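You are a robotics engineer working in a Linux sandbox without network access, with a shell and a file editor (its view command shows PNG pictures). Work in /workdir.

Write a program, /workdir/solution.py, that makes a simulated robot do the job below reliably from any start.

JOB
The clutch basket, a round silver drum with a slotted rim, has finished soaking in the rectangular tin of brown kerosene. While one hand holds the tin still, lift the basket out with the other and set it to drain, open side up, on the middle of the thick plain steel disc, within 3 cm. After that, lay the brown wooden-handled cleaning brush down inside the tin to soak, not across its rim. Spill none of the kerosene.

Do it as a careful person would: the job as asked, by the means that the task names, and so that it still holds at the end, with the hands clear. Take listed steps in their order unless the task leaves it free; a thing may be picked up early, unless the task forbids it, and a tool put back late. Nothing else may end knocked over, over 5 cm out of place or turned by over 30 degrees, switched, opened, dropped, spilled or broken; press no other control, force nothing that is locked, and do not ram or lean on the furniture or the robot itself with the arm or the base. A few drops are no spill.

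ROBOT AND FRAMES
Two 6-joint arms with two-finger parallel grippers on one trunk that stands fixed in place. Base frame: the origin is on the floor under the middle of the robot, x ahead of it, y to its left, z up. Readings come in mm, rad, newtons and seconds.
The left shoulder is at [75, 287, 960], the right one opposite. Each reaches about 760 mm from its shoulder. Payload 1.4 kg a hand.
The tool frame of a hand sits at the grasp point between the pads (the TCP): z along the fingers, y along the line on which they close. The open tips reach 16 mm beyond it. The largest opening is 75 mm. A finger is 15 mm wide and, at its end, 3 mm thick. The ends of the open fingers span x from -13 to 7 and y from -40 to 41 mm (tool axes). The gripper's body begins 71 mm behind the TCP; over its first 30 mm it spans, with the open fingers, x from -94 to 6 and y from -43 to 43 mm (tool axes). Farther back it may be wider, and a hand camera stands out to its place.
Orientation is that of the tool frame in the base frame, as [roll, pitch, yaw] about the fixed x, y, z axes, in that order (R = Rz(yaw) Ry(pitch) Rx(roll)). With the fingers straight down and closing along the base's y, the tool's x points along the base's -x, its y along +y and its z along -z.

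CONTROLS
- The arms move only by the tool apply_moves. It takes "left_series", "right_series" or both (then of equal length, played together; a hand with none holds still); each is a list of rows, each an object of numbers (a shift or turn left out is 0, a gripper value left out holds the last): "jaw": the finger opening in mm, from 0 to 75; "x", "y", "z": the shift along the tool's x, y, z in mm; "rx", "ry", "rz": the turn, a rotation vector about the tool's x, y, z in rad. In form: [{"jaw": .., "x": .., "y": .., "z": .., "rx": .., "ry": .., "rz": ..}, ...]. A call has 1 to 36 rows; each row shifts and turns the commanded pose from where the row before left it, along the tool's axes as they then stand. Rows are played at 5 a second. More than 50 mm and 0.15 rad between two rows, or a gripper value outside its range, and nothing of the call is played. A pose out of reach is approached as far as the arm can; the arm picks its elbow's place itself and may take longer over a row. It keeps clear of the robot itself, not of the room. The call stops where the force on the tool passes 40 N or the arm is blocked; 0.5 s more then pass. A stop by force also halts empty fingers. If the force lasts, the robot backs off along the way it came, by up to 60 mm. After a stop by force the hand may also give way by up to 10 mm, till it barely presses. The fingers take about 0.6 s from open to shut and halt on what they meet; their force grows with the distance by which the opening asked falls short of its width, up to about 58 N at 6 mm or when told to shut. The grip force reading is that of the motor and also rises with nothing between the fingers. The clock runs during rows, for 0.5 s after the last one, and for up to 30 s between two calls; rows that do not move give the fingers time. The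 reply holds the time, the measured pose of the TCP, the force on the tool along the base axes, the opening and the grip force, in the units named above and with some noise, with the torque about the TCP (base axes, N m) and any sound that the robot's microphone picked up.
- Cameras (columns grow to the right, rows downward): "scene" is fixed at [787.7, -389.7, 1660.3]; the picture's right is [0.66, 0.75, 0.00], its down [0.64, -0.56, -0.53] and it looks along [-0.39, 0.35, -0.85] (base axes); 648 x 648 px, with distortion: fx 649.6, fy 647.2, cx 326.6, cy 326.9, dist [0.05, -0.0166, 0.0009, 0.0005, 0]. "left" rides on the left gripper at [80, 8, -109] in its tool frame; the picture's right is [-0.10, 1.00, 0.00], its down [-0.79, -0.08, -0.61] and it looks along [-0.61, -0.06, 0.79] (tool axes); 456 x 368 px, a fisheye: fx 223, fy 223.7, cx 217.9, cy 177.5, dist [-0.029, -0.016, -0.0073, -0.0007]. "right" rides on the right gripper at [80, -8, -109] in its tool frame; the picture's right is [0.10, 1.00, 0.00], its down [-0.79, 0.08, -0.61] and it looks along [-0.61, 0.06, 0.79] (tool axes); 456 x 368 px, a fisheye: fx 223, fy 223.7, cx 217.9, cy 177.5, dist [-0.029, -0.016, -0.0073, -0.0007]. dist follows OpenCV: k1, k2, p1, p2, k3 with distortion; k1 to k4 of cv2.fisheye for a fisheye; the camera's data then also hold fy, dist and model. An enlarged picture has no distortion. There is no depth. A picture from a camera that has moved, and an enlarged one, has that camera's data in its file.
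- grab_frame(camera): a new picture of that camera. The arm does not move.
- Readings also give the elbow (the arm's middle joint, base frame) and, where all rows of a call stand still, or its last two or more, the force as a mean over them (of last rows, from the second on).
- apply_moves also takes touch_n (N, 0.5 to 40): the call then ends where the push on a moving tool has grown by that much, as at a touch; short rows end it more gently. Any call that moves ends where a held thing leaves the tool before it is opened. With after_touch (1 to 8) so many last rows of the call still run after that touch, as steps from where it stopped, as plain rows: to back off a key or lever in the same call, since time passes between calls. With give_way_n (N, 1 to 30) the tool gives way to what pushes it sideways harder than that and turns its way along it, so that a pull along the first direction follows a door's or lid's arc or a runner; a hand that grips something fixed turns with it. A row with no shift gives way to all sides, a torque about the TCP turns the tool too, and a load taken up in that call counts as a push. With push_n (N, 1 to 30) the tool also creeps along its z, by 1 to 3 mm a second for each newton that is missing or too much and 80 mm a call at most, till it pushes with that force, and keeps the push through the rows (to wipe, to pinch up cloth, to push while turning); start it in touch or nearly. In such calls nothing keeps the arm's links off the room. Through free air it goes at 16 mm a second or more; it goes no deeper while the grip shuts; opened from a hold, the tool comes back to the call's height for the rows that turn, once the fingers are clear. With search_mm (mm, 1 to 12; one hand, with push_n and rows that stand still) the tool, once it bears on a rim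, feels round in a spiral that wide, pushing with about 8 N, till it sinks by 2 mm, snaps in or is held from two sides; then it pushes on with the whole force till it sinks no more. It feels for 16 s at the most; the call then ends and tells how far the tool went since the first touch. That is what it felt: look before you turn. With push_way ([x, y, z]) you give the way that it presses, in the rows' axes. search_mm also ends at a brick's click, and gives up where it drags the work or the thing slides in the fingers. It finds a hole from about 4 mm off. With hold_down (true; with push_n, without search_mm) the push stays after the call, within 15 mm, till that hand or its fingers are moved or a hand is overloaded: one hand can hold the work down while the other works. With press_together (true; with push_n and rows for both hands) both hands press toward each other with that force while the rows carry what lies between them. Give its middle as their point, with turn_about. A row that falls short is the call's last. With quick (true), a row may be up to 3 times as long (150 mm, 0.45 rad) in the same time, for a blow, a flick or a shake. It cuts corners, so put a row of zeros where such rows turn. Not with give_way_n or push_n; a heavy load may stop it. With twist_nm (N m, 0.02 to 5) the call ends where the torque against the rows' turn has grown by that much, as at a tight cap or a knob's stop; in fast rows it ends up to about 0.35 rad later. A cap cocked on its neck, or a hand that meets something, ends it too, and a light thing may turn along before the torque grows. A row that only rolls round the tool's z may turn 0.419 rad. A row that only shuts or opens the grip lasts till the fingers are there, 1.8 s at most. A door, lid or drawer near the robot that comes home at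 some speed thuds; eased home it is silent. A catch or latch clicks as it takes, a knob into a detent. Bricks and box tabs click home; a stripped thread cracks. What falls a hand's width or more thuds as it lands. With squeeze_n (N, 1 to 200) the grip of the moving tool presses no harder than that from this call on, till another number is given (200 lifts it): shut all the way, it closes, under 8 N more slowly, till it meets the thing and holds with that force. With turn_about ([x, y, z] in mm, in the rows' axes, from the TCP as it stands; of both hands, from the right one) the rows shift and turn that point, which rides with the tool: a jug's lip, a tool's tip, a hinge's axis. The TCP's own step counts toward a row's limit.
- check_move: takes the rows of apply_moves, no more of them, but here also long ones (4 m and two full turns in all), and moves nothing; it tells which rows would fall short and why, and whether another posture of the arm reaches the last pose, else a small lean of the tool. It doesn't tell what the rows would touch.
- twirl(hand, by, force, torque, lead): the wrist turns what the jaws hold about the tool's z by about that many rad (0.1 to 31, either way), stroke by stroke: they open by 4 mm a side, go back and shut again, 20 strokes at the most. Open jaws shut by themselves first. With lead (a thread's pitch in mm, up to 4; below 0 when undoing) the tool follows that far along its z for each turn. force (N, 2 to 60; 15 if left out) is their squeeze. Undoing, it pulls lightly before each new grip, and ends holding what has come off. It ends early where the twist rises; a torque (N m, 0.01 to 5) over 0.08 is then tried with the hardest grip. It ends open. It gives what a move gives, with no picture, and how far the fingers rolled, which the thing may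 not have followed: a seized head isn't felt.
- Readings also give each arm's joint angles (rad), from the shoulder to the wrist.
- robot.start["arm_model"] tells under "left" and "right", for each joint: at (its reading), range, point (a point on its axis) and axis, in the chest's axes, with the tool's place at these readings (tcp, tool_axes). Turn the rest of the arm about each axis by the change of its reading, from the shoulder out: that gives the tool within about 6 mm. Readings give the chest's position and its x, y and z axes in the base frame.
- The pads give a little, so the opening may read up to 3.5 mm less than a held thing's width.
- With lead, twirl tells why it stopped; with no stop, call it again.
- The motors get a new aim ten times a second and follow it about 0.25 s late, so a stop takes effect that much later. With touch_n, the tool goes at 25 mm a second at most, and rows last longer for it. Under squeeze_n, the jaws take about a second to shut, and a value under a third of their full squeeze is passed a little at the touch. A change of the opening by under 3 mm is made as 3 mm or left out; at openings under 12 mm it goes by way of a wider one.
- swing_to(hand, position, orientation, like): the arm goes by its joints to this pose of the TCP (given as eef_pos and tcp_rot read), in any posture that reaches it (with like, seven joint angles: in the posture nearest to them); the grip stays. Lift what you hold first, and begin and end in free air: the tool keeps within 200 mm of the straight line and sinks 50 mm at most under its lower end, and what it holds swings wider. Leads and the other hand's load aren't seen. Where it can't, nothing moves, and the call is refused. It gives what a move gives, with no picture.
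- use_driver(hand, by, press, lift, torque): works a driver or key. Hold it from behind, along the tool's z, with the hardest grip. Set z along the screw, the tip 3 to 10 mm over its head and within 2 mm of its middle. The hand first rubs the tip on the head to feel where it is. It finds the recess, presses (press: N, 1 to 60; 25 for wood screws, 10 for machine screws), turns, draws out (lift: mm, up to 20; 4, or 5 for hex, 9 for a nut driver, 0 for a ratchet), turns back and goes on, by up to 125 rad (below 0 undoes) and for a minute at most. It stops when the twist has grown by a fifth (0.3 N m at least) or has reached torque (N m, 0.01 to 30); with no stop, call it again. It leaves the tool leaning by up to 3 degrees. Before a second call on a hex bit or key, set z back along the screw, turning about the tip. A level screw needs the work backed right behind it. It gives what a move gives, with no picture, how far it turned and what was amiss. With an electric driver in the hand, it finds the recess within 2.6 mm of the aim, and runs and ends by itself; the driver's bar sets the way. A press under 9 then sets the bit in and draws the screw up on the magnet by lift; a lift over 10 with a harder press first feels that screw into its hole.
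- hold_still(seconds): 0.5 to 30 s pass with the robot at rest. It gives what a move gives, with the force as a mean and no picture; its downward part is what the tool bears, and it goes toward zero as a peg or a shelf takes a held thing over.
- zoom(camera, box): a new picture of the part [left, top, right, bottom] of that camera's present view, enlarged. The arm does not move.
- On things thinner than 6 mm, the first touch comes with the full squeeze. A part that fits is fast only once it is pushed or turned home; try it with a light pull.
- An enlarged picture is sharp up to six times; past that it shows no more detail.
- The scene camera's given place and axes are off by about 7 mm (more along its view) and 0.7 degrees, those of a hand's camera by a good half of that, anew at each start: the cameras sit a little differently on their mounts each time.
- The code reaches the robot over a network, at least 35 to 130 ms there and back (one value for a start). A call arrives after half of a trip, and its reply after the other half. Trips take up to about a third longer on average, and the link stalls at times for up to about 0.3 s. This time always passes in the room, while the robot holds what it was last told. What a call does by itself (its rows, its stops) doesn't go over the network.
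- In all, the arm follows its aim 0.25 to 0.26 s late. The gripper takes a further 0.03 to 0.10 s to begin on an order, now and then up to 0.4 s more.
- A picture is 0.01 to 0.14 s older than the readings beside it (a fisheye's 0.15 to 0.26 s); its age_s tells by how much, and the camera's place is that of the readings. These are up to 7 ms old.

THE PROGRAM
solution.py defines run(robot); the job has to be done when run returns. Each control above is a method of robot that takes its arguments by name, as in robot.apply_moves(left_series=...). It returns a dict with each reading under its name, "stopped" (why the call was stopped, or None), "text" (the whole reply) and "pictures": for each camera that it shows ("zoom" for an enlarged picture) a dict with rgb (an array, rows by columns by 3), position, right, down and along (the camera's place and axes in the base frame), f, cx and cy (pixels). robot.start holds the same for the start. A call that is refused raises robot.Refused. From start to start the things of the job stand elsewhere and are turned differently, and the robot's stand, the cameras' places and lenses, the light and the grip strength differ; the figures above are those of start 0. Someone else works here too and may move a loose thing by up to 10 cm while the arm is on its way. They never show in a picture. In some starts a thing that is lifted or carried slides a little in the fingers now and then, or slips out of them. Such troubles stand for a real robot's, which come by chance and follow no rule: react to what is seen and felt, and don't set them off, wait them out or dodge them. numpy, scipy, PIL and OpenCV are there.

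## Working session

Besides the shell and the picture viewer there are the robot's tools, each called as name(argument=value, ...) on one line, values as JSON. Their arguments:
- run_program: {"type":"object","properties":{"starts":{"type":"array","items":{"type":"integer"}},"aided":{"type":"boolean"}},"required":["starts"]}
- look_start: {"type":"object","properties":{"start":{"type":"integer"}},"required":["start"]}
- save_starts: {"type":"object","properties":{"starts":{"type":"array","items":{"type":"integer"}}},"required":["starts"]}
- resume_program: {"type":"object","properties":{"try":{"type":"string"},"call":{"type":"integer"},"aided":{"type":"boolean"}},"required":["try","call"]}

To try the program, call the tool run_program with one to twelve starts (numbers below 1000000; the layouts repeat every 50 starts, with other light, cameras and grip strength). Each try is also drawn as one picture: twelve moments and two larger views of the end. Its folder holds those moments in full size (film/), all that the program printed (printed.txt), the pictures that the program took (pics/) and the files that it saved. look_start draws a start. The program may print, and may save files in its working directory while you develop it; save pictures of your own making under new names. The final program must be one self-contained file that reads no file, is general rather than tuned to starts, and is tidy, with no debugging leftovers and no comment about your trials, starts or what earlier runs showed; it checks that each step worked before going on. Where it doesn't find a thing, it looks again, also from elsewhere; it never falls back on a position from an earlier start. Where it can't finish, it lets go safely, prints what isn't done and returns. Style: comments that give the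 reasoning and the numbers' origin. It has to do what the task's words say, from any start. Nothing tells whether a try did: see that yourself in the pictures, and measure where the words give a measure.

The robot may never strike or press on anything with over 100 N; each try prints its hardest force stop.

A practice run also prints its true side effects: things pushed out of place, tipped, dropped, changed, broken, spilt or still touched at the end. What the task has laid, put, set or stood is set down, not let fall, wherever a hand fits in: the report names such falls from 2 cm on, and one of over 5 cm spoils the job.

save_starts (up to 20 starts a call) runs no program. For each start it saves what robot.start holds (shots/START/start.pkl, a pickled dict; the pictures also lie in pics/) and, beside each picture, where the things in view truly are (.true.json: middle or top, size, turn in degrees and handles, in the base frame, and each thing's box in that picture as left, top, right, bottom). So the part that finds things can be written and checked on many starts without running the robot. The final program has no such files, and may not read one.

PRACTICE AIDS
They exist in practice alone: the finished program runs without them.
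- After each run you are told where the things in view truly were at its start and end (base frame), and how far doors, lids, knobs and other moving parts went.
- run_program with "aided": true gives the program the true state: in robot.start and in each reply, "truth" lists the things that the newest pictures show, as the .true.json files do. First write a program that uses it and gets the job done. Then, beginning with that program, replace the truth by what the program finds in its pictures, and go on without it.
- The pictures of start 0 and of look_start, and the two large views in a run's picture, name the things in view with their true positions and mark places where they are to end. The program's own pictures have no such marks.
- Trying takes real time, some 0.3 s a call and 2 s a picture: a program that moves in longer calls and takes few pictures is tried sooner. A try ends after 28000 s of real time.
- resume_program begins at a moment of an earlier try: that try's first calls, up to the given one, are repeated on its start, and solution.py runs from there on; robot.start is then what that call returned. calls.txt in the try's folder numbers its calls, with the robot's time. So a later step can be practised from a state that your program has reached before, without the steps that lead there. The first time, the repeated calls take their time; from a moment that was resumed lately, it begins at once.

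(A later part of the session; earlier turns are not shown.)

View /workdir/dev/m0.png

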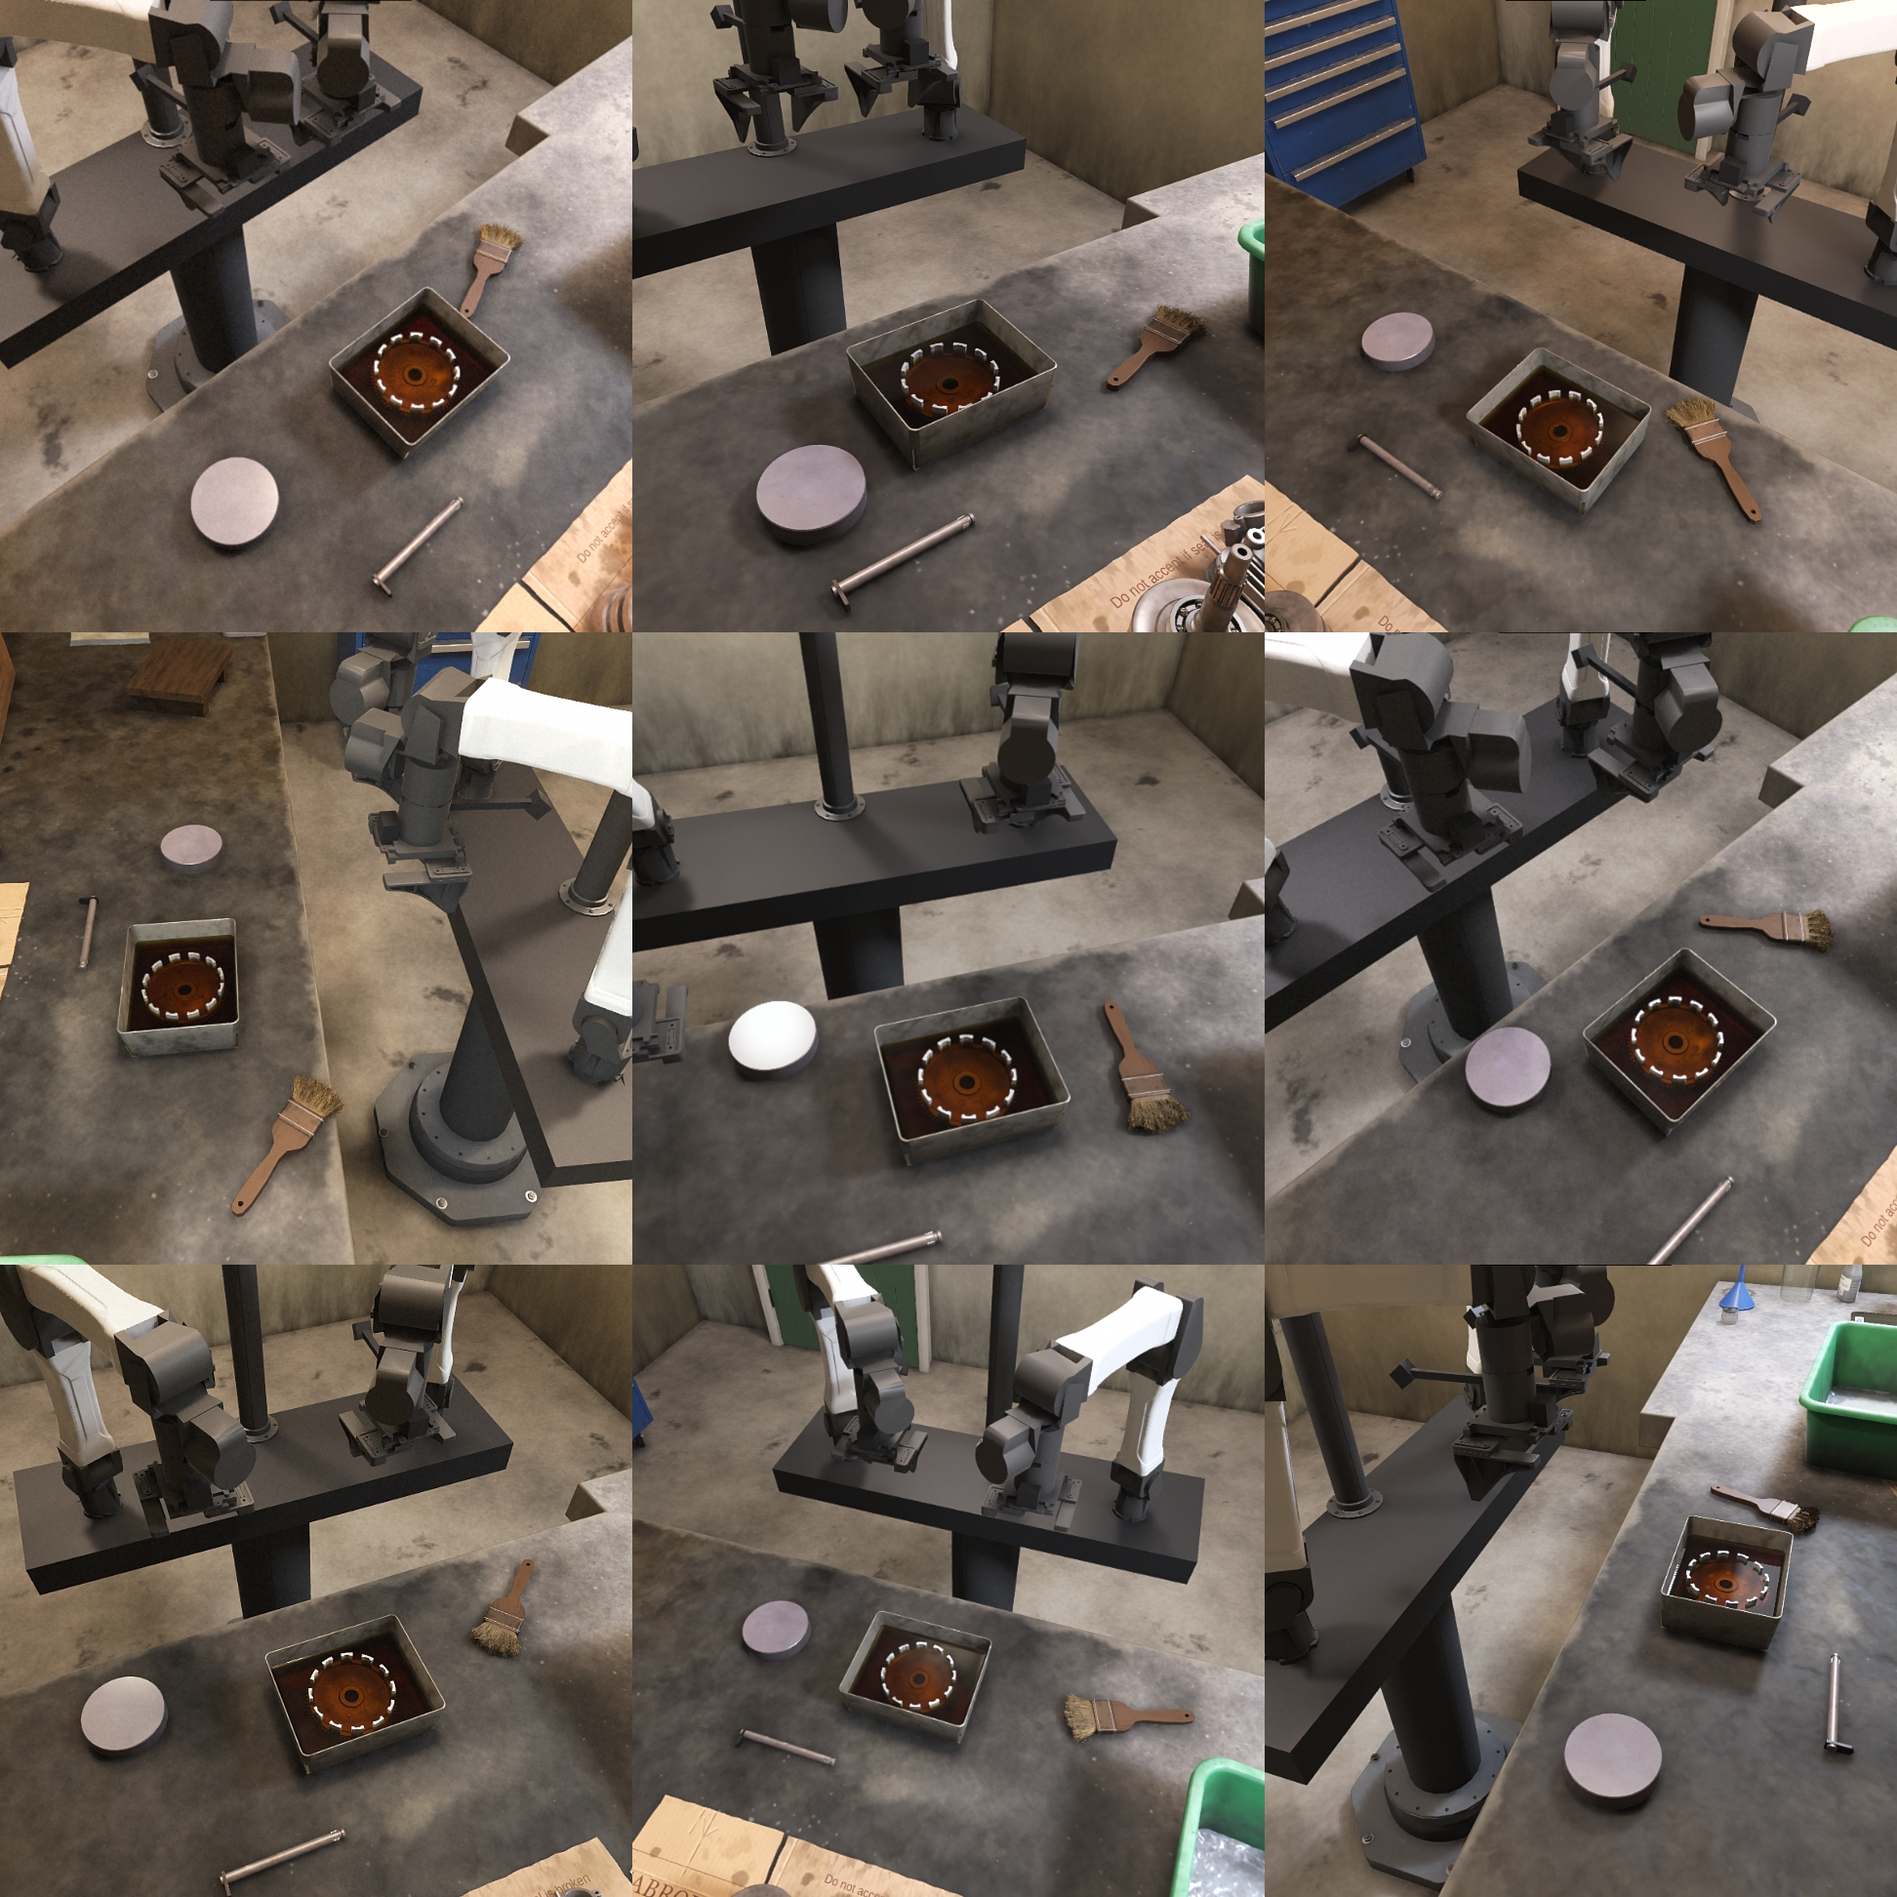

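View /workdir/dev/m9.png

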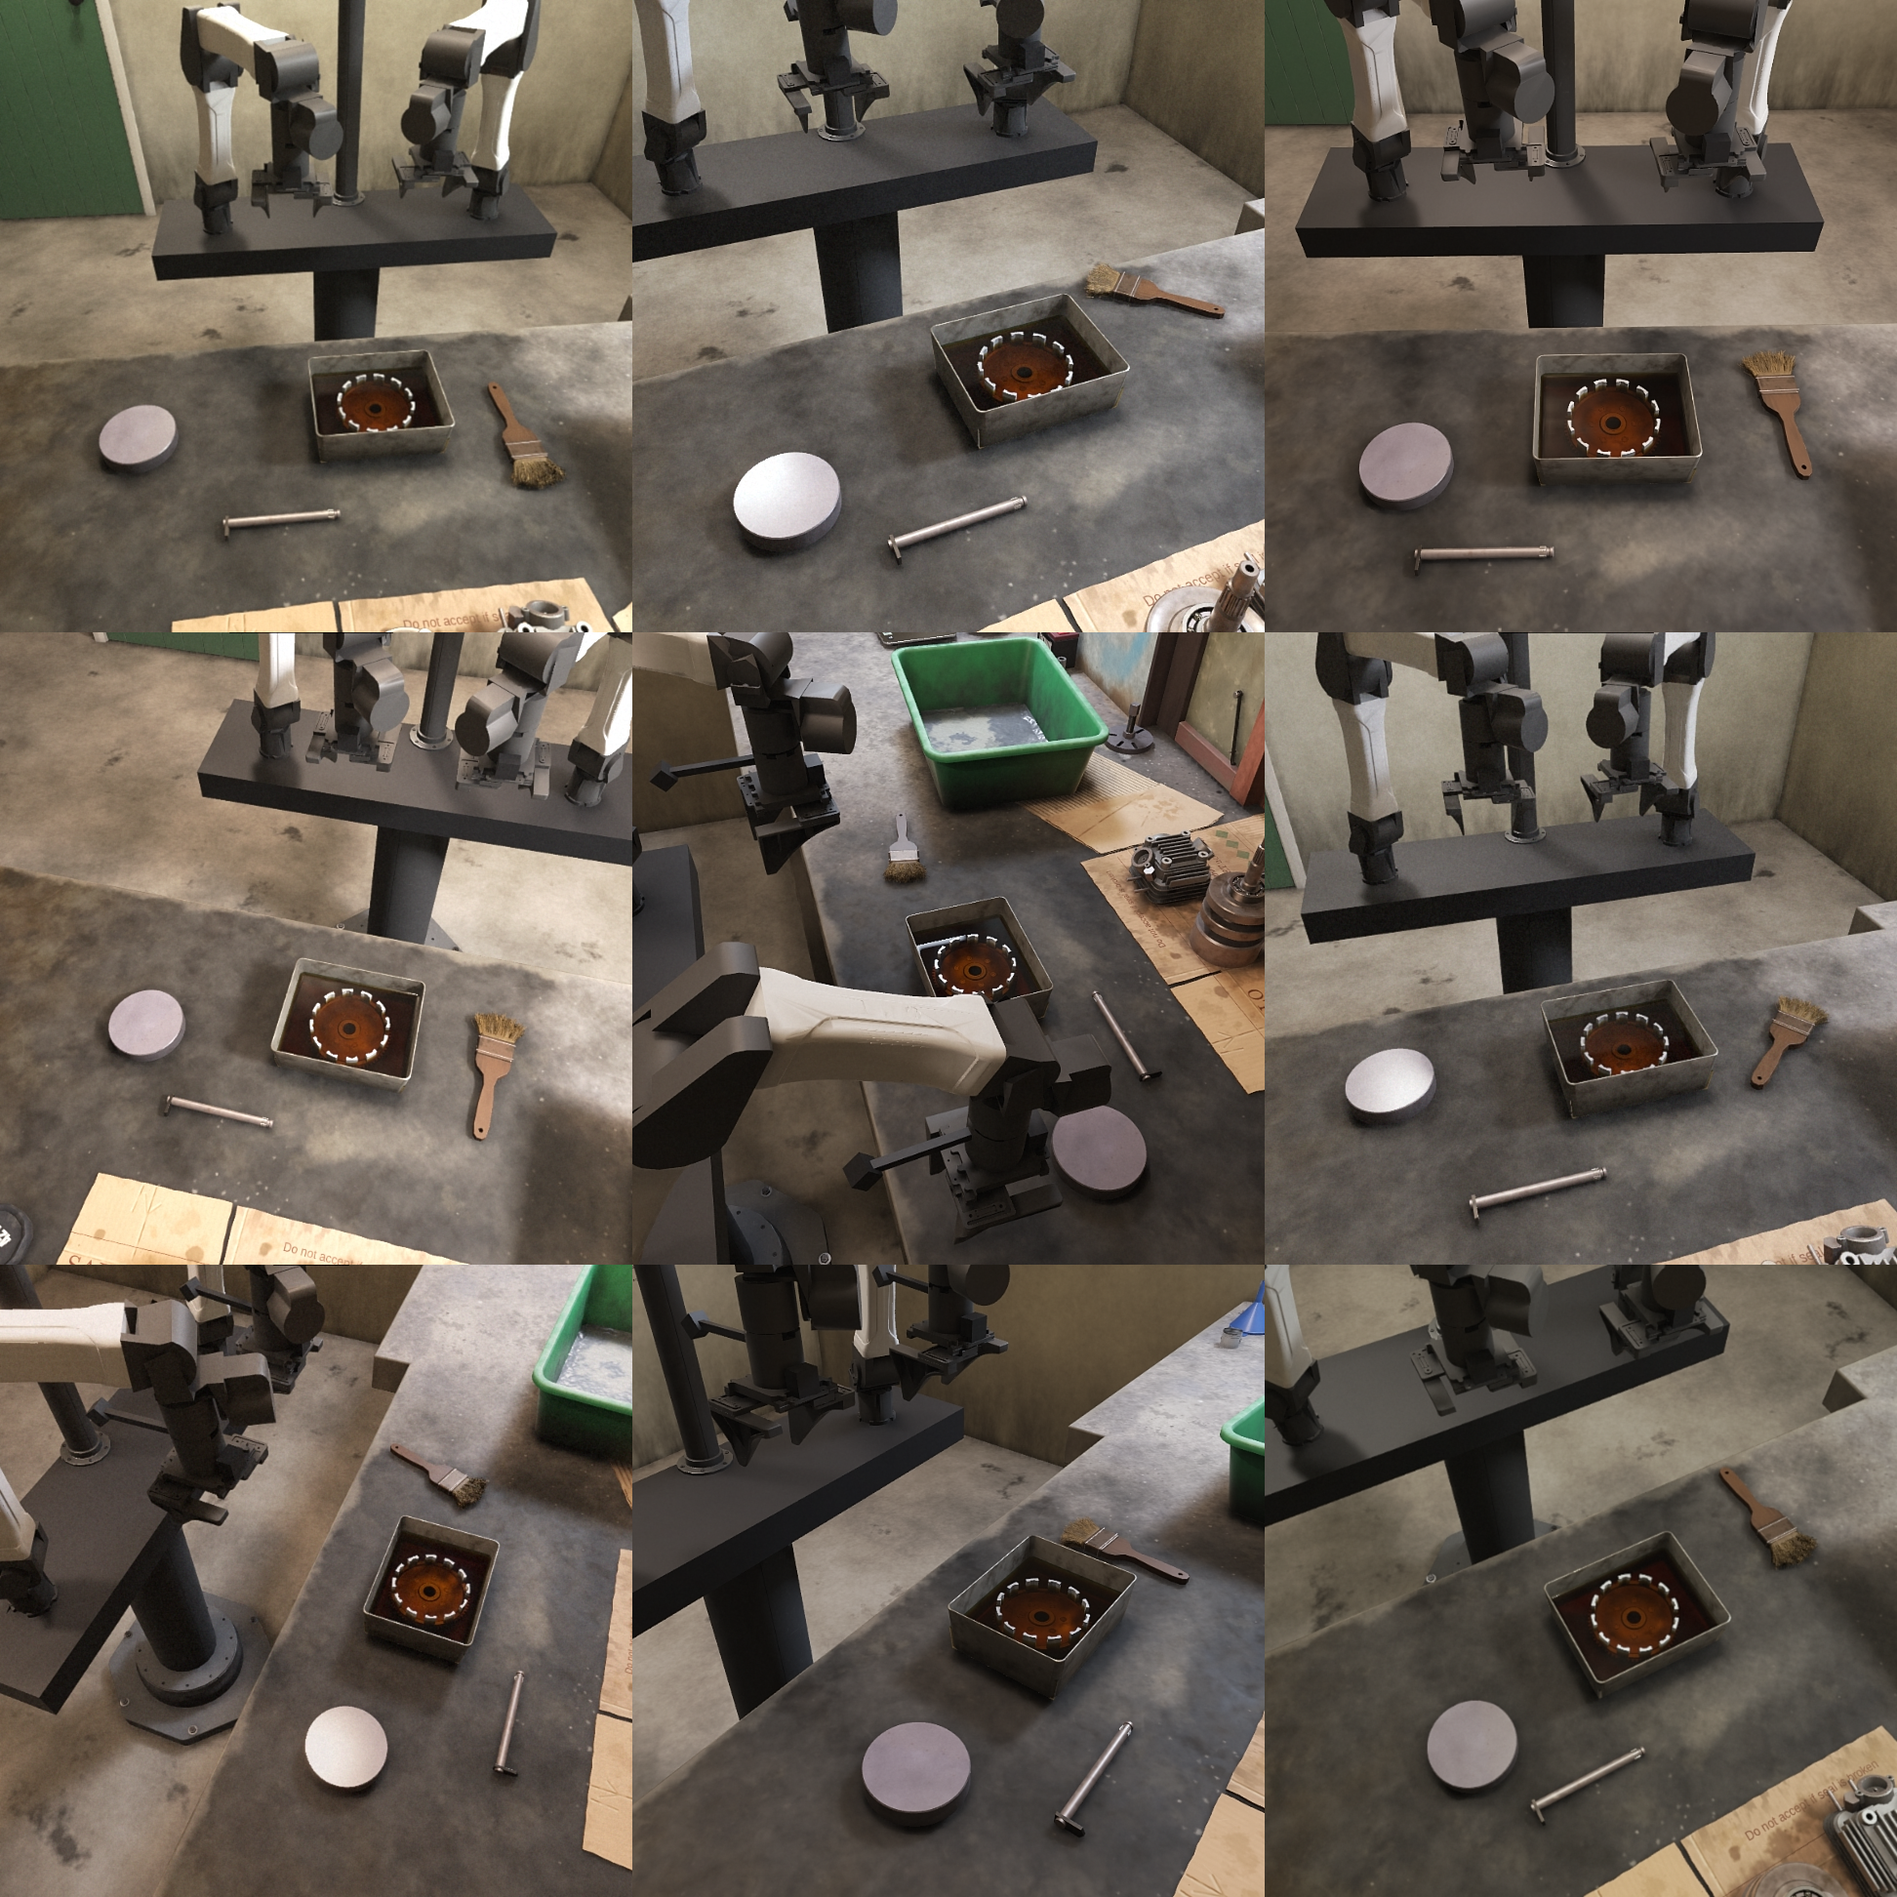

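```bash
cd /workdir; cat > dev/kin.py <<'E'
import numpy as np,pickle
from scipy.spatial.transform import Rotation as Rot
class Kin:
    def __init__(s,start,hand):
        m=start['arm_model'][hand]
        C=np.array(start['chest axes']).T; o=np.array(start['chest position'])
        k=[0,1,3,4,5,6]
        s.at=np.array(m['at'])[k]; s.rng=np.array(m['range'])[k]
        s.pt=np.array(m['point'])[k]@C.T+o; s.ax=np.array(m['axis'])[k]@C.T
        s.ax/=np.linalg.norm(s.ax,axis=1)[:,None]
        s.p0=C@np.array(m['tcp'])+o; s.R0=Rot.from_matrix(C@np.array(m['tool_axes']).T).as_matrix()
    def fk(s,q):
        R=np.eye(3);t=np.zeros(3);P=[];A=[]
        for i in range(6):
            P.append(R@s.pt[i]+t);A.append(R@s.ax[i])
            Q=Rot.from_rotvec(s.ax[i]*(q[i]-s.at[i])).as_matrix()
            t=t+R@(s.pt[i]-Q@s.pt[i]);R=R@Q
        return R@s.p0+t,R@s.R0,np.array(P),np.array(A)
    def ik(s,p,R,q=None):
        q=s.at.copy() if q is None else q.copy()
        for it in range(60):
            pp,RR,P,A=s.fk(q)
            e=np.r_[p-pp,200*Rot.from_matrix(R@RR.T).as_rotvec()]
            if np.linalg.norm(e)<.2:break
            J=np.r_[np.cross(A,pp-P).T,200*A.T]
            d=np.linalg.solve(J.T@J+100*np.eye(6),J.T@e)
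            d*=min(1,.4/np.abs(d).max())
            q=np.clip(q+d,s.rng[:,0],s.rng[:,1])
        return q,np.linalg.norm(e)
def tool(az,tilt):
    return Rot.from_euler('z',az,degrees=True).as_matrix()@Rot.from_euler('y',-tilt,degrees=True).as_matrix()@np.diag([-1.,1,-1])
if __name__=='__main__':
    np.set_printoptions(precision=2,suppress=True,linewidth=150)
    st=pickle.load(open('shots/0/start.pkl','rb'))
    K={h:Kin(st,h) for h in('left','right')}
    print(K['right'].fk(K['right'].at)[2])
    def mt(h,p,az):
        for t in range(0,70,2):
            q,e=K[h].ik(np.array(p,float),tool(az,t))
            if e<1 and q[2]<2.7: return t,q
        return None,None
    for c in [(510,-30),(560,20),(610,-30),(610,70)]:
        for az in(-30,-15,0,15,30,45,60):
            a=np.radians(az-90)
            print(c,az,[mt('right',[c[0]+54*np.cos(a),c[1]+54*np.sin(a),z],az) for z in(790,880)])
        print(' left wall',mt('left',[c[0],c[1]+105,815],0))
        for az in (0,-30,-60,-90,30): print(' left centre',az,mt('left',[c[0],c[1],775],az))
E
python3 dev/kin.py
```

```text
[[  59.84 -300.01  919.1 ]
 [  75.14 -287.12  960.  ]
 [ 107.45 -260.02 1220.6 ]
 [ 297.38 -100.46 1266.4 ]
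 [ 327.69  -75.07 1192.4 ]
 [ 297.58 -100.66 1157.1 ]]
(510, -30) -30 [(0, array([0.41, 1.1 , 0.9 , 1.14, 1.57, 0.93])), (0, array([0.41, 1.09, 0.58, 1.48, 1.57, 0.93]))]
(510, -30) -15 [(0, array([0.41, 1.24, 0.64, 1.27, 1.57, 0.67])), (4, array([0.42, 1.17, 0.41, 1.51, 1.61, 0.68]))]
(510, -30) 0 [(2, array([0.42, 1.43, 0.24, 1.44, 1.58, 0.42])), (8, array([0.43, 1.18, 0.38, 1.46, 1.63, 0.43]))]
(510, -30) 15 [(6, array([0.43, 1.4 , 0.3 , 1.34, 1.59, 0.17])), (12, array([0.44, 1.13, 0.47, 1.33, 1.61, 0.17]))]
(510, -30) 30 [(10, array([ 0.44,  1.33,  0.44,  1.2 ,  1.56, -0.08])), (16, array([ 0.44,  1.09,  0.56,  1.21,  1.55, -0.08]))]
(510, -30) 45 [(14, array([ 0.45,  1.29,  0.53,  1.1 ,  1.49, -0.33])), (18, array([ 0.44,  1.22,  0.31,  1.32,  1.47, -0.33]))]
(510, -30) 60 [(18, array([ 0.45,  1.29,  0.52,  1.07,  1.39, -0.58])), (24, array([ 0.43,  1.11,  0.53,  1.15,  1.33, -0.58]))]
 left wall (4, array([0.44, 1.38, 0.24, 1.46, 1.6 , 0.44]))
 left centre 0 (18, array([0.64, 1.39, 0.39, 1.11, 1.76, 0.62]))
 left centre -30 (16, array([0.63, 1.46, 0.24, 1.16, 1.6 , 0.11]))
 left centre -60 (18, array([ 0.63,  1.32,  0.52,  1.01,  1.44, -0.4 ]))
 left centre -90 (20, array([ 0.61,  1.46,  0.24,  1.24,  1.29, -0.93]))
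 left centre 30 (26, array([0.69, 1.42, 0.32, 1.23, 1.99, 1.18]))
(560, 20) -30 [(18, array([0.54, 1.37, 0.36, 1.26, 1.84, 1.04])), (28, array([0.59, 1.22, 0.32, 1.37, 2.01, 1.06]))]
(560, 20) -15 [(18, array([0.52, 1.43, 0.24, 1.24, 1.79, 0.75])), (26, array([0.55, 1.15, 0.47, 1.21, 1.89, 0.76]))]
(560, 20) 0 [(20, array([0.5 , 1.37, 0.37, 1.09, 1.74, 0.48])), (26, array([0.52, 1.15, 0.47, 1.12, 1.79, 0.47]))]
(560, 20) 15 [(22, array([0.49, 1.41, 0.3 , 1.06, 1.66, 0.21])), (28, array([0.5 , 1.13, 0.53, 1.01, 1.68, 0.21]))]
(560, 20) 30 [(26, array([ 0.48,  1.32,  0.49,  0.88,  1.55, -0.04])), (30, array([ 0.47,  1.18,  0.43,  1.01,  1.55, -0.04]))]
(560, 20) 45 [(30, array([ 0.46,  1.34,  0.47,  0.83,  1.41, -0.29])), (34, array([ 0.45,  1.21,  0.4 ,  0.97,  1.39, -0.28]))]
(560, 20) 60 [(36, array([ 0.43,  1.36,  0.45,  0.79,  1.23, -0.52])), (40, array([ 0.42,  1.28,  0.29,  0.97,  1.19, -0.5 ]))]
 left wall (12, array([0.33, 1.26, 0.47, 1.21, 1.64, 0.32]))
 left centre 0 (22, array([0.53, 1.35, 0.47, 0.99, 1.76, 0.5 ]))
 left centre -30 (20, array([ 0.51,  1.4 ,  0.38,  1.02,  1.57, -0.01]))
 left centre -60 (22, array([ 0.49,  1.36,  0.45,  1.  ,  1.37, -0.52]))
 left centre -90 (30, array([ 0.44,  1.47,  0.24,  1.19,  1.1 , -1.07]))
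 left centre 30 (30, array([0.58, 1.41, 0.37, 1.11, 2.03, 1.04]))
(610, -30) -30 [(26, array([0.45, 1.35, 0.4 , 1.12, 1.94, 0.92])), (34, array([0.49, 1.19, 0.4 , 1.21, 2.06, 0.92]))]
(610, -30) -15 [(24, array([0.42, 1.44, 0.24, 1.13, 1.83, 0.63])), (30, array([0.44, 1.27, 0.24, 1.21, 1.9 , 0.63]))]
(610, -30) 0 [(26, array([0.4 , 1.35, 0.43, 0.94, 1.74, 0.36])), (30, array([0.4 , 1.27, 0.24, 1.14, 1.77, 0.35]))]
(610, -30) 15 [(28, array([0.38, 1.38, 0.39, 0.89, 1.62, 0.1 ])), (32, array([0.38, 1.28, 0.24, 1.06, 1.63, 0.1 ]))]
(610, -30) 30 [(32, array([ 0.36,  1.35,  0.47,  0.77,  1.48, -0.14])), (36, array([ 0.35,  1.2 ,  0.43,  0.89,  1.47, -0.14]))]
(610, -30) 45 [(38, array([ 0.33,  1.33,  0.54,  0.66,  1.3 , -0.37])), (42, array([ 0.32,  1.18,  0.51,  0.77,  1.27, -0.36]))]
(610, -30) 60 [(46, array([ 0.29,  1.39,  0.46,  0.64,  1.06, -0.58])), (50, array([ 0.28,  1.26,  0.41,  0.76,  1.01, -0.55]))]
 left wall (28, array([0.41, 1.29, 0.45, 0.94, 1.76, 0.37]))
 left centre 0 (42, array([0.61, 1.39, 0.49, 0.62, 1.96, 0.48]))
 left centre -30 (36, array([0.54, 1.5 , 0.24, 0.77, 1.58, 0.02]))
 left centre -60 (40, array([ 0.48,  1.51,  0.24,  0.77,  1.22, -0.45]))
 left centre -90 (68, array([ 0.34,  1.59,  0.29,  0.57,  0.51, -0.82]))
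 left centre 30 (None, None)
(610, 70) -30 [(58, array([0.74, 1.53, 0.24, 0.92, 2.51, 1.03])), (64, array([0.76, 1.38, 0.24, 0.99, 2.61, 0.97]))]
(610, 70) -15 [(42, array([0.63, 1.48, 0.24, 0.91, 2.12, 0.75])), (48, array([0.66, 1.27, 0.36, 0.92, 2.2 , 0.72]))]
(610, 70) 0 [(40, array([0.59, 1.35, 0.5 , 0.68, 1.93, 0.47])), (44, array([0.6 , 1.21, 0.46, 0.79, 1.97, 0.45]))]
(610, 70) 15 [(40, array([0.54, 1.36, 0.49, 0.61, 1.75, 0.22])), (44, array([0.55, 1.19, 0.51, 0.69, 1.77, 0.21]))]
(610, 70) 30 [(42, array([ 0.51,  1.42,  0.4 ,  0.59,  1.56, -0.01])), (46, array([ 0.51,  1.23,  0.46,  0.65,  1.56, -0.01]))]
(610, 70) 45 [(48, array([ 0.47,  1.4 ,  0.5 ,  0.43,  1.34, -0.21])), (50, array([ 0.47,  1.36,  0.24,  0.7 ,  1.33, -0.21]))]
(610, 70) 60 [(56, array([ 0.43,  1.53,  0.3 ,  0.43,  1.07, -0.38])), (60, array([ 0.42,  1.29,  0.47,  0.43,  1.04, -0.35]))]
 left wall (20, array([0.23, 1.27, 0.46, 1.06, 1.65, 0.22]))
 left centre 0 (28, array([0.42, 1.32, 0.55, 0.82, 1.76, 0.38]))
 left centre -30 (26, array([ 0.39,  1.37,  0.46,  0.87,  1.51, -0.12]))
 left centre -60 (30, array([ 0.35,  1.37,  0.46,  0.9 ,  1.24, -0.63]))
 left centre -90 (60, array([ 0.19,  1.56,  0.24,  1.02,  0.56, -1.19]))
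 left centre 30 (36, array([0.48, 1.43, 0.34, 0.99, 2.09, 0.91]))
```

```bash
cd /workdir; cat > dev/base.py <<'E'
import numpy as np, cv2, pickle
from scipy.spatial.transform import Rotation as Rot
np.set_printoptions(precision=2,suppress=True,linewidth=170)
def tool(az,tilt):
    return Rot.from_euler('z',az,degrees=True).as_matrix()@Rot.from_euler('y',-tilt,degrees=True).as_matrix()@np.diag([-1.,1,-1])
def proj(c,P):
    Q=(np.atleast_2d(P)-c['position'])@np.array([c['right'],c['down'],c['along']]).T
    x,y=Q[:,0]/Q[:,2],Q[:,1]/Q[:,2]
    return np.c_[c['f']*x+c['cx'],c.get('fy',c['f'])*y+c['cy']]
class Arm:
    def __init__(s,robot,h):
        s.r=robot;s.h=h;s.read(robot.start);s.p,s.R=s.mp.copy(),s.mR.copy()
    def read(s,r):
        s.last=r;s.mp=np.array(r[s.h+'_eef_pos']);s.mR=Rot.from_euler('xyz',r[s.h+'_tcp_rot']).as_matrix()
    def go(s,p,R,jaw=None,step=30,still=0,**k):
        p=np.array(p,float);rv=Rot.from_matrix(s.R.T@R).as_rotvec()
        n=int(max(1,np.ceil(np.linalg.norm(p-s.p)/step),np.ceil(np.linalg.norm(rv)/.12)))
        rows=[];Rc=s.R
        for i in range(n):
            d=Rc.T@(p-s.p)/n
            rows.append(dict(zip(['x','y','z','rx','ry','rz'],map(float,np.r_[d,rv/n]))))
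            Rc=Rc@Rot.from_rotvec(rv/n).as_matrix()
        if jaw is not None: rows[0]['jaw']=jaw
        rows+=[{'x':0}]*still
        r=s.r.apply_moves(**{s.h+'_series':rows},**k)
        s.p,s.R=p,R;s.read(r)
        print(s.h,'t',r['t'],'cmd',p,'err',s.mp-p,'rot',np.degrees(Rot.from_matrix(s.mR@R.T).as_rotvec()),'F',r[s.h+'_force'],r['stopped'],list(r['pictures']))
        return r
E
cat dev/base.py - > solution.py <<'E'
def run(robot):
    T={t['name'].split()[-1]:t for t in robot.start['truth']['scene']} if isinstance(robot.start['truth'],dict) and 'scene' in robot.start['truth'] else None
    print(robot.start['truth'])
    c=robot.start['pictures']['scene']
    log=[]
    for P,w in (([560,20,790],55),([560,20,800],110),([501,243,767],70)):
        u=proj(c,np.array(P,float))[0]
        r=robot.zoom(camera='scene',box=[int(u[0]-w),int(u[1]-w),int(u[0]+w),int(u[1]+w)])
        print({k:(v.shape if k=='rgb' else v) for k,v in r['pictures']['zoom'].items()}, list(r))
    R=Arm(robot,'right');L=Arm(robot,'left')
    r=R.go([300,-200,1000],tool(0,0));print(r['text'])
    R.go([480,-50,950],tool(15,20))
    log.append(robot.grab_frame(camera='right'))
    print(list(log[-1]))
    R.go([570,-35,900],tool(15,30))
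    log.append(robot.grab_frame(camera='right'))
    log.append(robot.zoom(camera='right',box=[100,10,340,200]))
    L.go([420,250,950],tool(0,20))
    L.go([560,130,900],tool(0,20))
    log.append(robot.grab_frame(camera='left'))
    log.append(robot.grab_frame(camera='scene'))
    L.go([500,243,860],tool(-68,20))
    log.append(robot.grab_frame(camera='left'))
    pickle.dump(log,open('log.pkl','wb'))
E
```

```text
(no output)
```

run_program(starts=[0], aided=true)

```text
start 0: the program ran to its end; ended at 13 s after 15 calls; force stops 0; side effects: none; picture: runs/004_start0/film.png
truly, at the start (base frame, mm): clutch basket middle [560.0, 20.0, 785.0], turned -90.0 degrees; kerosene wash tin middle [560.0, 20.0, 797.0], turned -90.0 degrees; steel anvil disc middle [532.0, -298.0, 773.0], turned -87.0 degrees; cleaning brush middle [501.0, 243.0, 767.0], turned 112.0 degrees
truly, at the end (base frame, mm): clutch basket middle [560.0, 20.0, 785.0], turned -90.0 degrees; kerosene wash tin middle [560.0, 20.0, 797.0], turned -90.0 degrees; steel anvil disc middle [532.0, -298.0, 773.0], turned -87.0 degrees; cleaning brush middle [501.0, 243.0, 767.0], turned 112.0 degrees; gear shift shaft middle [739.0, -143.0, 766.0], turned -90.0 degrees; main bearing ring middle [982.0, -24.0, 886.0], turned to 0.0 degrees (shut 0.0, open 360.0); crankshaft middle [982.0, -24.0, 883.0], turned -90.0 degrees; lower bearing ring middle [982.0, -24.0, 816.0], turned to 0.0 degrees (shut 0.0, open 360.0); connecting rod middle [991.0, -61.0, 851.0], turned to 0.0 degrees (shut 0.0, open 360.0); flywheel rotor middle [982.0, -24.0, 786.0], turned -90.0 degrees; cylinder head middle [967.0, 143.0, 806.0], turned -93.0 degrees
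truly, parts that move: main bearing ring turns from 0 (shut) to 360 (open) degrees: 0 at the start, 0 to 0 on the way, 0 at the end; lower bearing ring turns from 0 (shut) to 360 (open) degrees: 0 at the start, 0 to 0 on the way, 0 at the end; connecting rod turns from 0 (shut) to 360 (open) degrees: 0 at the start, 0 to 0 on the way, 0 at the end
re': [501.0, 243.0, 767.0], 'size': [172.0, 57.0, 17.0], 'yaw': 112.0, 'tilt': 1, 'foot_top_z': [757.0, 777.0]}]
{'position': array([ 787.7, -389.7, 1660.3]), 'right': array([0.66, 0.75, 0.  ]), 'down': array([ 0.64, -0.56, -0.53]), 'along': array([-0.39,  0.35, -0.85]), 'f': 3819.4, 'cx': -288.2, 'cy': 5.6, 'age_s': 0.016, 'rgb': (648, 648, 3)} ['stopped', 'text', '5.88 times; it has an f, cx and cy of its own', 'truth', 'pictures']
{'position': array([ 787.7, -389.7, 1660.3]), 'right': array([0.66, 0.75, 0.  ]), 'down': array([ 0.64, -0.56, -0.53]), 'along': array([-0.39,  0.35, -0.85]), 'f': 1911.0, 'cx': 15.6, 'cy': 173.9, 'age_s': 0.019, 'rgb': (648, 648, 3)} ['stopped', 'text', '2.94 times; it has an f, cx and cy of its own', 'truth', 'pictures']
{'position': array([ 787.7, -389.7, 1660.3]), 'right': array([0.66, 0.75, 0.  ]), 'down': array([ 0.64, -0.56, -0.53]), 'along': array([-0.39,  0.35, -0.85]), 'f': 3001.3, 'cx': -449.7, 'cy': 513.2, 'age_s': 0.046, 'rgb': (648, 648, 3)} ['stopped', 'text', '4.62 times; it has an f, cx and cy of its own', 'truth', 'pictures']
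right t 1.6 cmd [ 300. -200. 1000.] err [ 1.8 -0.4 -2.5] rot [-0.32  0.17 -0.21] F [4.5, 2.7, 3.2] None []
t: 1.6
left_eef_pos: [257.4, 94.4, 1026.2]
left_tcp_rot: [3.138, 0.007, 3.138]
left_force: [0.7, -0.2, 0.5]
left_torque: [0.02, -0.01, -0.02]
left_opening: 75.1
left_grip_force: 0.0
left_joint angles: [0.71, 0.187, 0.0, 1.435, 1.517, 1.578, 0.707]
left_elbow: [112.0, 254.9, 1219.0]
right_eef_pos: [301.8, -200.4, 997.5]
right_tcp_rot: [-3.136, -0.003, 3.138]
right_force: [4.5, 2.7, 3.2]
right_torque: [-0.04, 0.07, -0.07]
right_opening: 75.1
right_grip_force: 0.1
right_joint angles: [0.337, 0.12, 0.0, 1.628, 1.396, 1.574, 0.34]
right_elbow: [109.0, -283.0, 1221.8]
right joints allow a turn about the tool's z of: [1.745, -2.443]
chest position: [-0.1, -0.0, 960.0]
chest axes: [[1.0, 0.0, 0.0], [0.0, 1.0, 0.0], [0.0, 0.0, 1.0]]
right t 3.8 cmd [480. -50. 950.] err [-0.6 -1.3  4.4] rot [ 0.5  -0.1  -0.36] F [4.3, 1.6, 2.0] None []
['stopped', 'text', 'taken', 'truth', 'pictures']
right t 5.4 cmd [570. -35. 900.] err [0.2 2.3 2.9] rot [ 0.41 -0.09  0.21] F [7.7, 4.6, 1.5] None []
left t 7.8 cmd [420. 250. 950.] err [-0.5 -2.4  1.9] rot [ 0.19 -0.17 -0.02] F [-3.0, 0.4, 0.4] None []
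left t 10.0 cmd [560. 130. 900.] err [-0.4 -0.4  6.3] rot [-0.35 -0.57 -0.22] F [-12.1, 5.2, -2.9] None []
left t 12.7 cmd [500. 243. 860.] err [ 1.  -1.3 -5.6] rot [0.45 0.27 0.04] F [5.6, -1.2, -0.4] None []
```

```bash
cd /workdir; ls runs/004_start0 runs/004_start0/pics; cat runs/004_start0/calls.txt | cut -c1-200; cat > dev/mont.py <<'E'
import sys
from PIL import Image
out,cols,size=sys.argv[1],int(sys.argv[2]),int(sys.argv[3]);fs=sys.argv[4:]
ims=[Image.open(f).convert('RGB') for f in fs]
ims=[i.resize((size,int(size*i.height/i.width)),Image.LANCZOS) for i in ims]
h=max(i.height for i in ims)
M=Image.new('RGB',(size*cols,h*((len(ims)+cols-1)//cols)))
for k,i in enumerate(ims): M.paste(i,(size*(k%cols),h*(k//cols)))
M.save(out)
E
python3 dev/mont.py dev/a.png 3 648 $(ls runs/004_start0/pics/*zoom*.png | head -3)
```

```text
runs/004_start0:
calls.txt
film
film.png
log.pkl
pics
printed.txt
solution.py

runs/004_start0/pics:
000_left.json
000_left.png
000_right.json
000_right.png
000_scene.json
000_scene.png
001_zoom.json
001_zoom.png
002_zoom.json
002_zoom.png
003_zoom.json
003_zoom.png
006_right.json
006_right.png
009_right.json
009_right.png
010_zoom.json
010_zoom.png
013_left.json
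013_left.png
014_scene.json
014_scene.png
016_left.json
016_left.png
1 0.1 s zoom
2 0.1 s zoom
3 0.2 s zoom
4 1.6 s apply_moves
5 3.8 s apply_moves
6 3.8 s grab_frame
7 5.4 s apply_moves
8 5.5 s grab_frame
9 5.5 s zoom
10 7.8 s apply_moves
11 10.0 s apply_moves
12 10.1 s grab_frame
13 10.1 s grab_frame
14 12.7 s apply_moves
15 12.7 s grab_frame
```

View /workdir/dev/a.png

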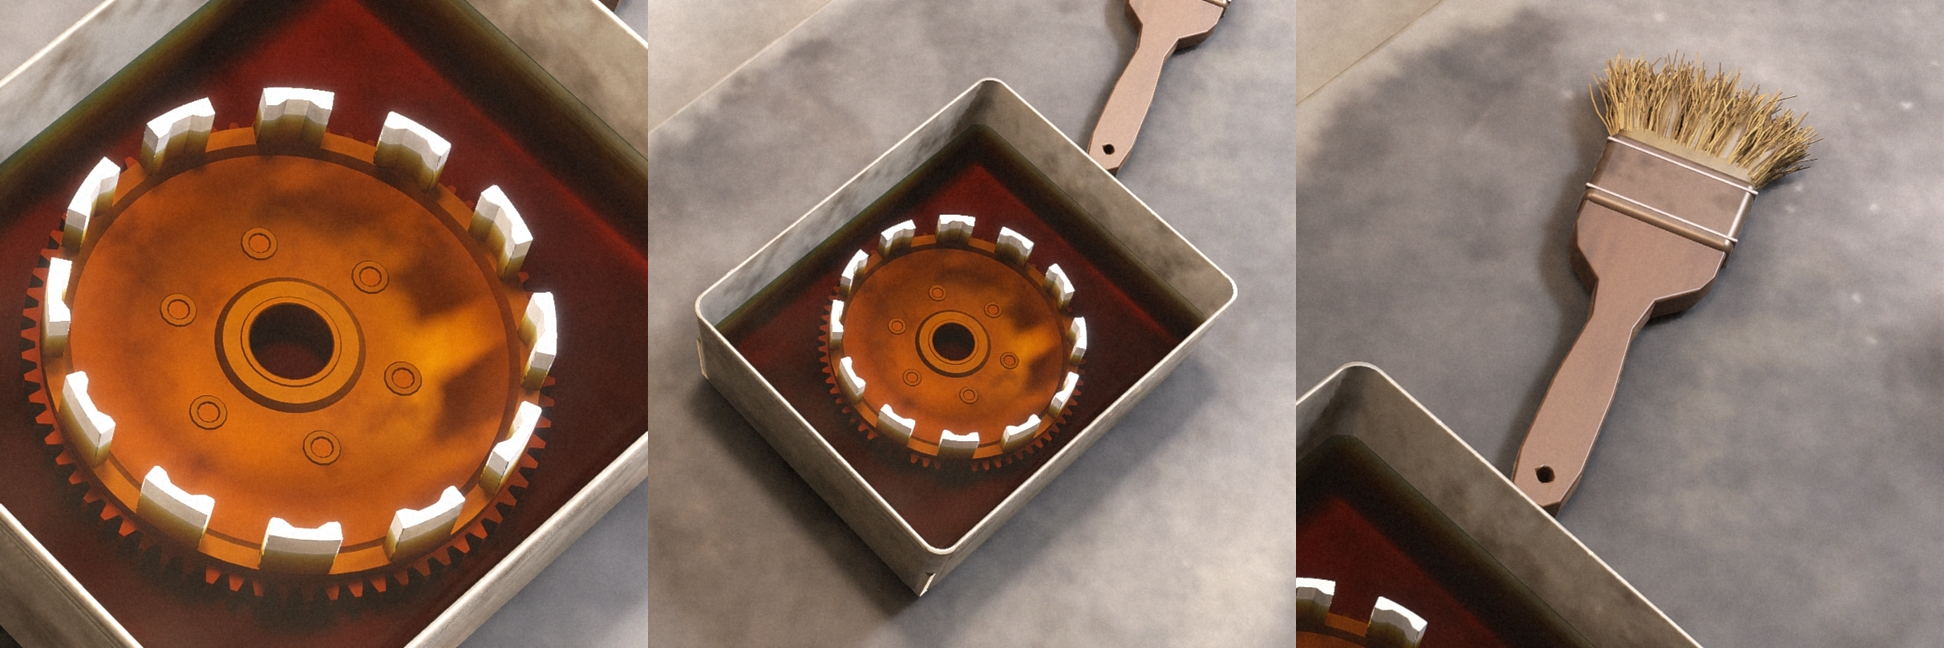

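```bash
cd /workdir; P=runs/004_start0/pics; python3 dev/mont.py dev/a.png 3 648 $P/006_right.png $P/009_right.png $P/010_zoom.png $P/013_left.png $P/014_scene.png $P/016_left.png; cat $P/010_zoom.json; head -c 1500 runs/004_start0/printed.txt
```

```text
{"position": [451.3, -72.2, 956.7], "right": [-0.3417, 0.9389, -0.0423], "down": [0.34, 0.1655, 0.9257], "along": [0.8761, 0.3019, -0.3757], "f": 268.6, "cx": 221.8, "cy": 372.5, "age_s": 0.185}[{'name': 'clutch basket', 'centre': [560.0, 20.0, 785.0], 'size': [134.0, 134.0, 43.0], 'yaw': -90.0, 'tilt': 0, 'foot_top_z': [764.0, 807.0]}, {'name': 'kerosene wash tin', 'centre': [560.0, 20.0, 797.0], 'size': [210.0, 170.0, 75.0], 'yaw': -90.0, 'tilt': 0, 'foot_top_z': [760.0, 835.0]}, {'name': 'steel anvil disc', 'centre': [532.0, -298.0, 773.0], 'size': [118.0, 118.0, 26.0], 'yaw': -87.0, 'tilt': 0, 'foot_top_z': [760.0, 786.0]}, {'name': 'cleaning brush', 'centre': [501.0, 243.0, 767.0], 'size': [172.0, 57.0, 17.0], 'yaw': 112.0, 'tilt': 1, 'foot_top_z': [757.0, 777.0]}]
{'position': array([ 787.7, -389.7, 1660.3]), 'right': array([0.66, 0.75, 0.  ]), 'down': array([ 0.64, -0.56, -0.53]), 'along': array([-0.39,  0.35, -0.85]), 'f': 3819.4, 'cx': -288.2, 'cy': 5.6, 'age_s': 0.016, 'rgb': (648, 648, 3)} ['stopped', 'text', '5.88 times; it has an f, cx and cy of its own', 'truth', 'pictures']
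{'position': array([ 787.7, -389.7, 1660.3]), 'right': array([0.66, 0.75, 0.  ]), 'down': array([ 0.64, -0.56, -0.53]), 'along': array([-0.39,  0.35, -0.85]), 'f': 1911.0, 'cx': 15.6, 'cy': 173.9, 'age_s': 0.019, 'rgb': (648, 648, 3)} ['stopped', 'text', '2.94 times; it has an f, cx and cy of its own', 'truth', 'pictures']
{'position': array([ 787.7, -389.7, 1660.3]), 'right': array([0.66, 0.75, 0.  ]), 'down': array([ 0.64, -0.56, -0.53]), 'along': array([-0.39,  0.35, -0.85]), 'f': 3001.3, 'cx': -449.7, 'cy': 513.2, 'age_s': 0.046, 'rgb': (648, 648, 3)} ['stopped', 'text', '4.62 
```

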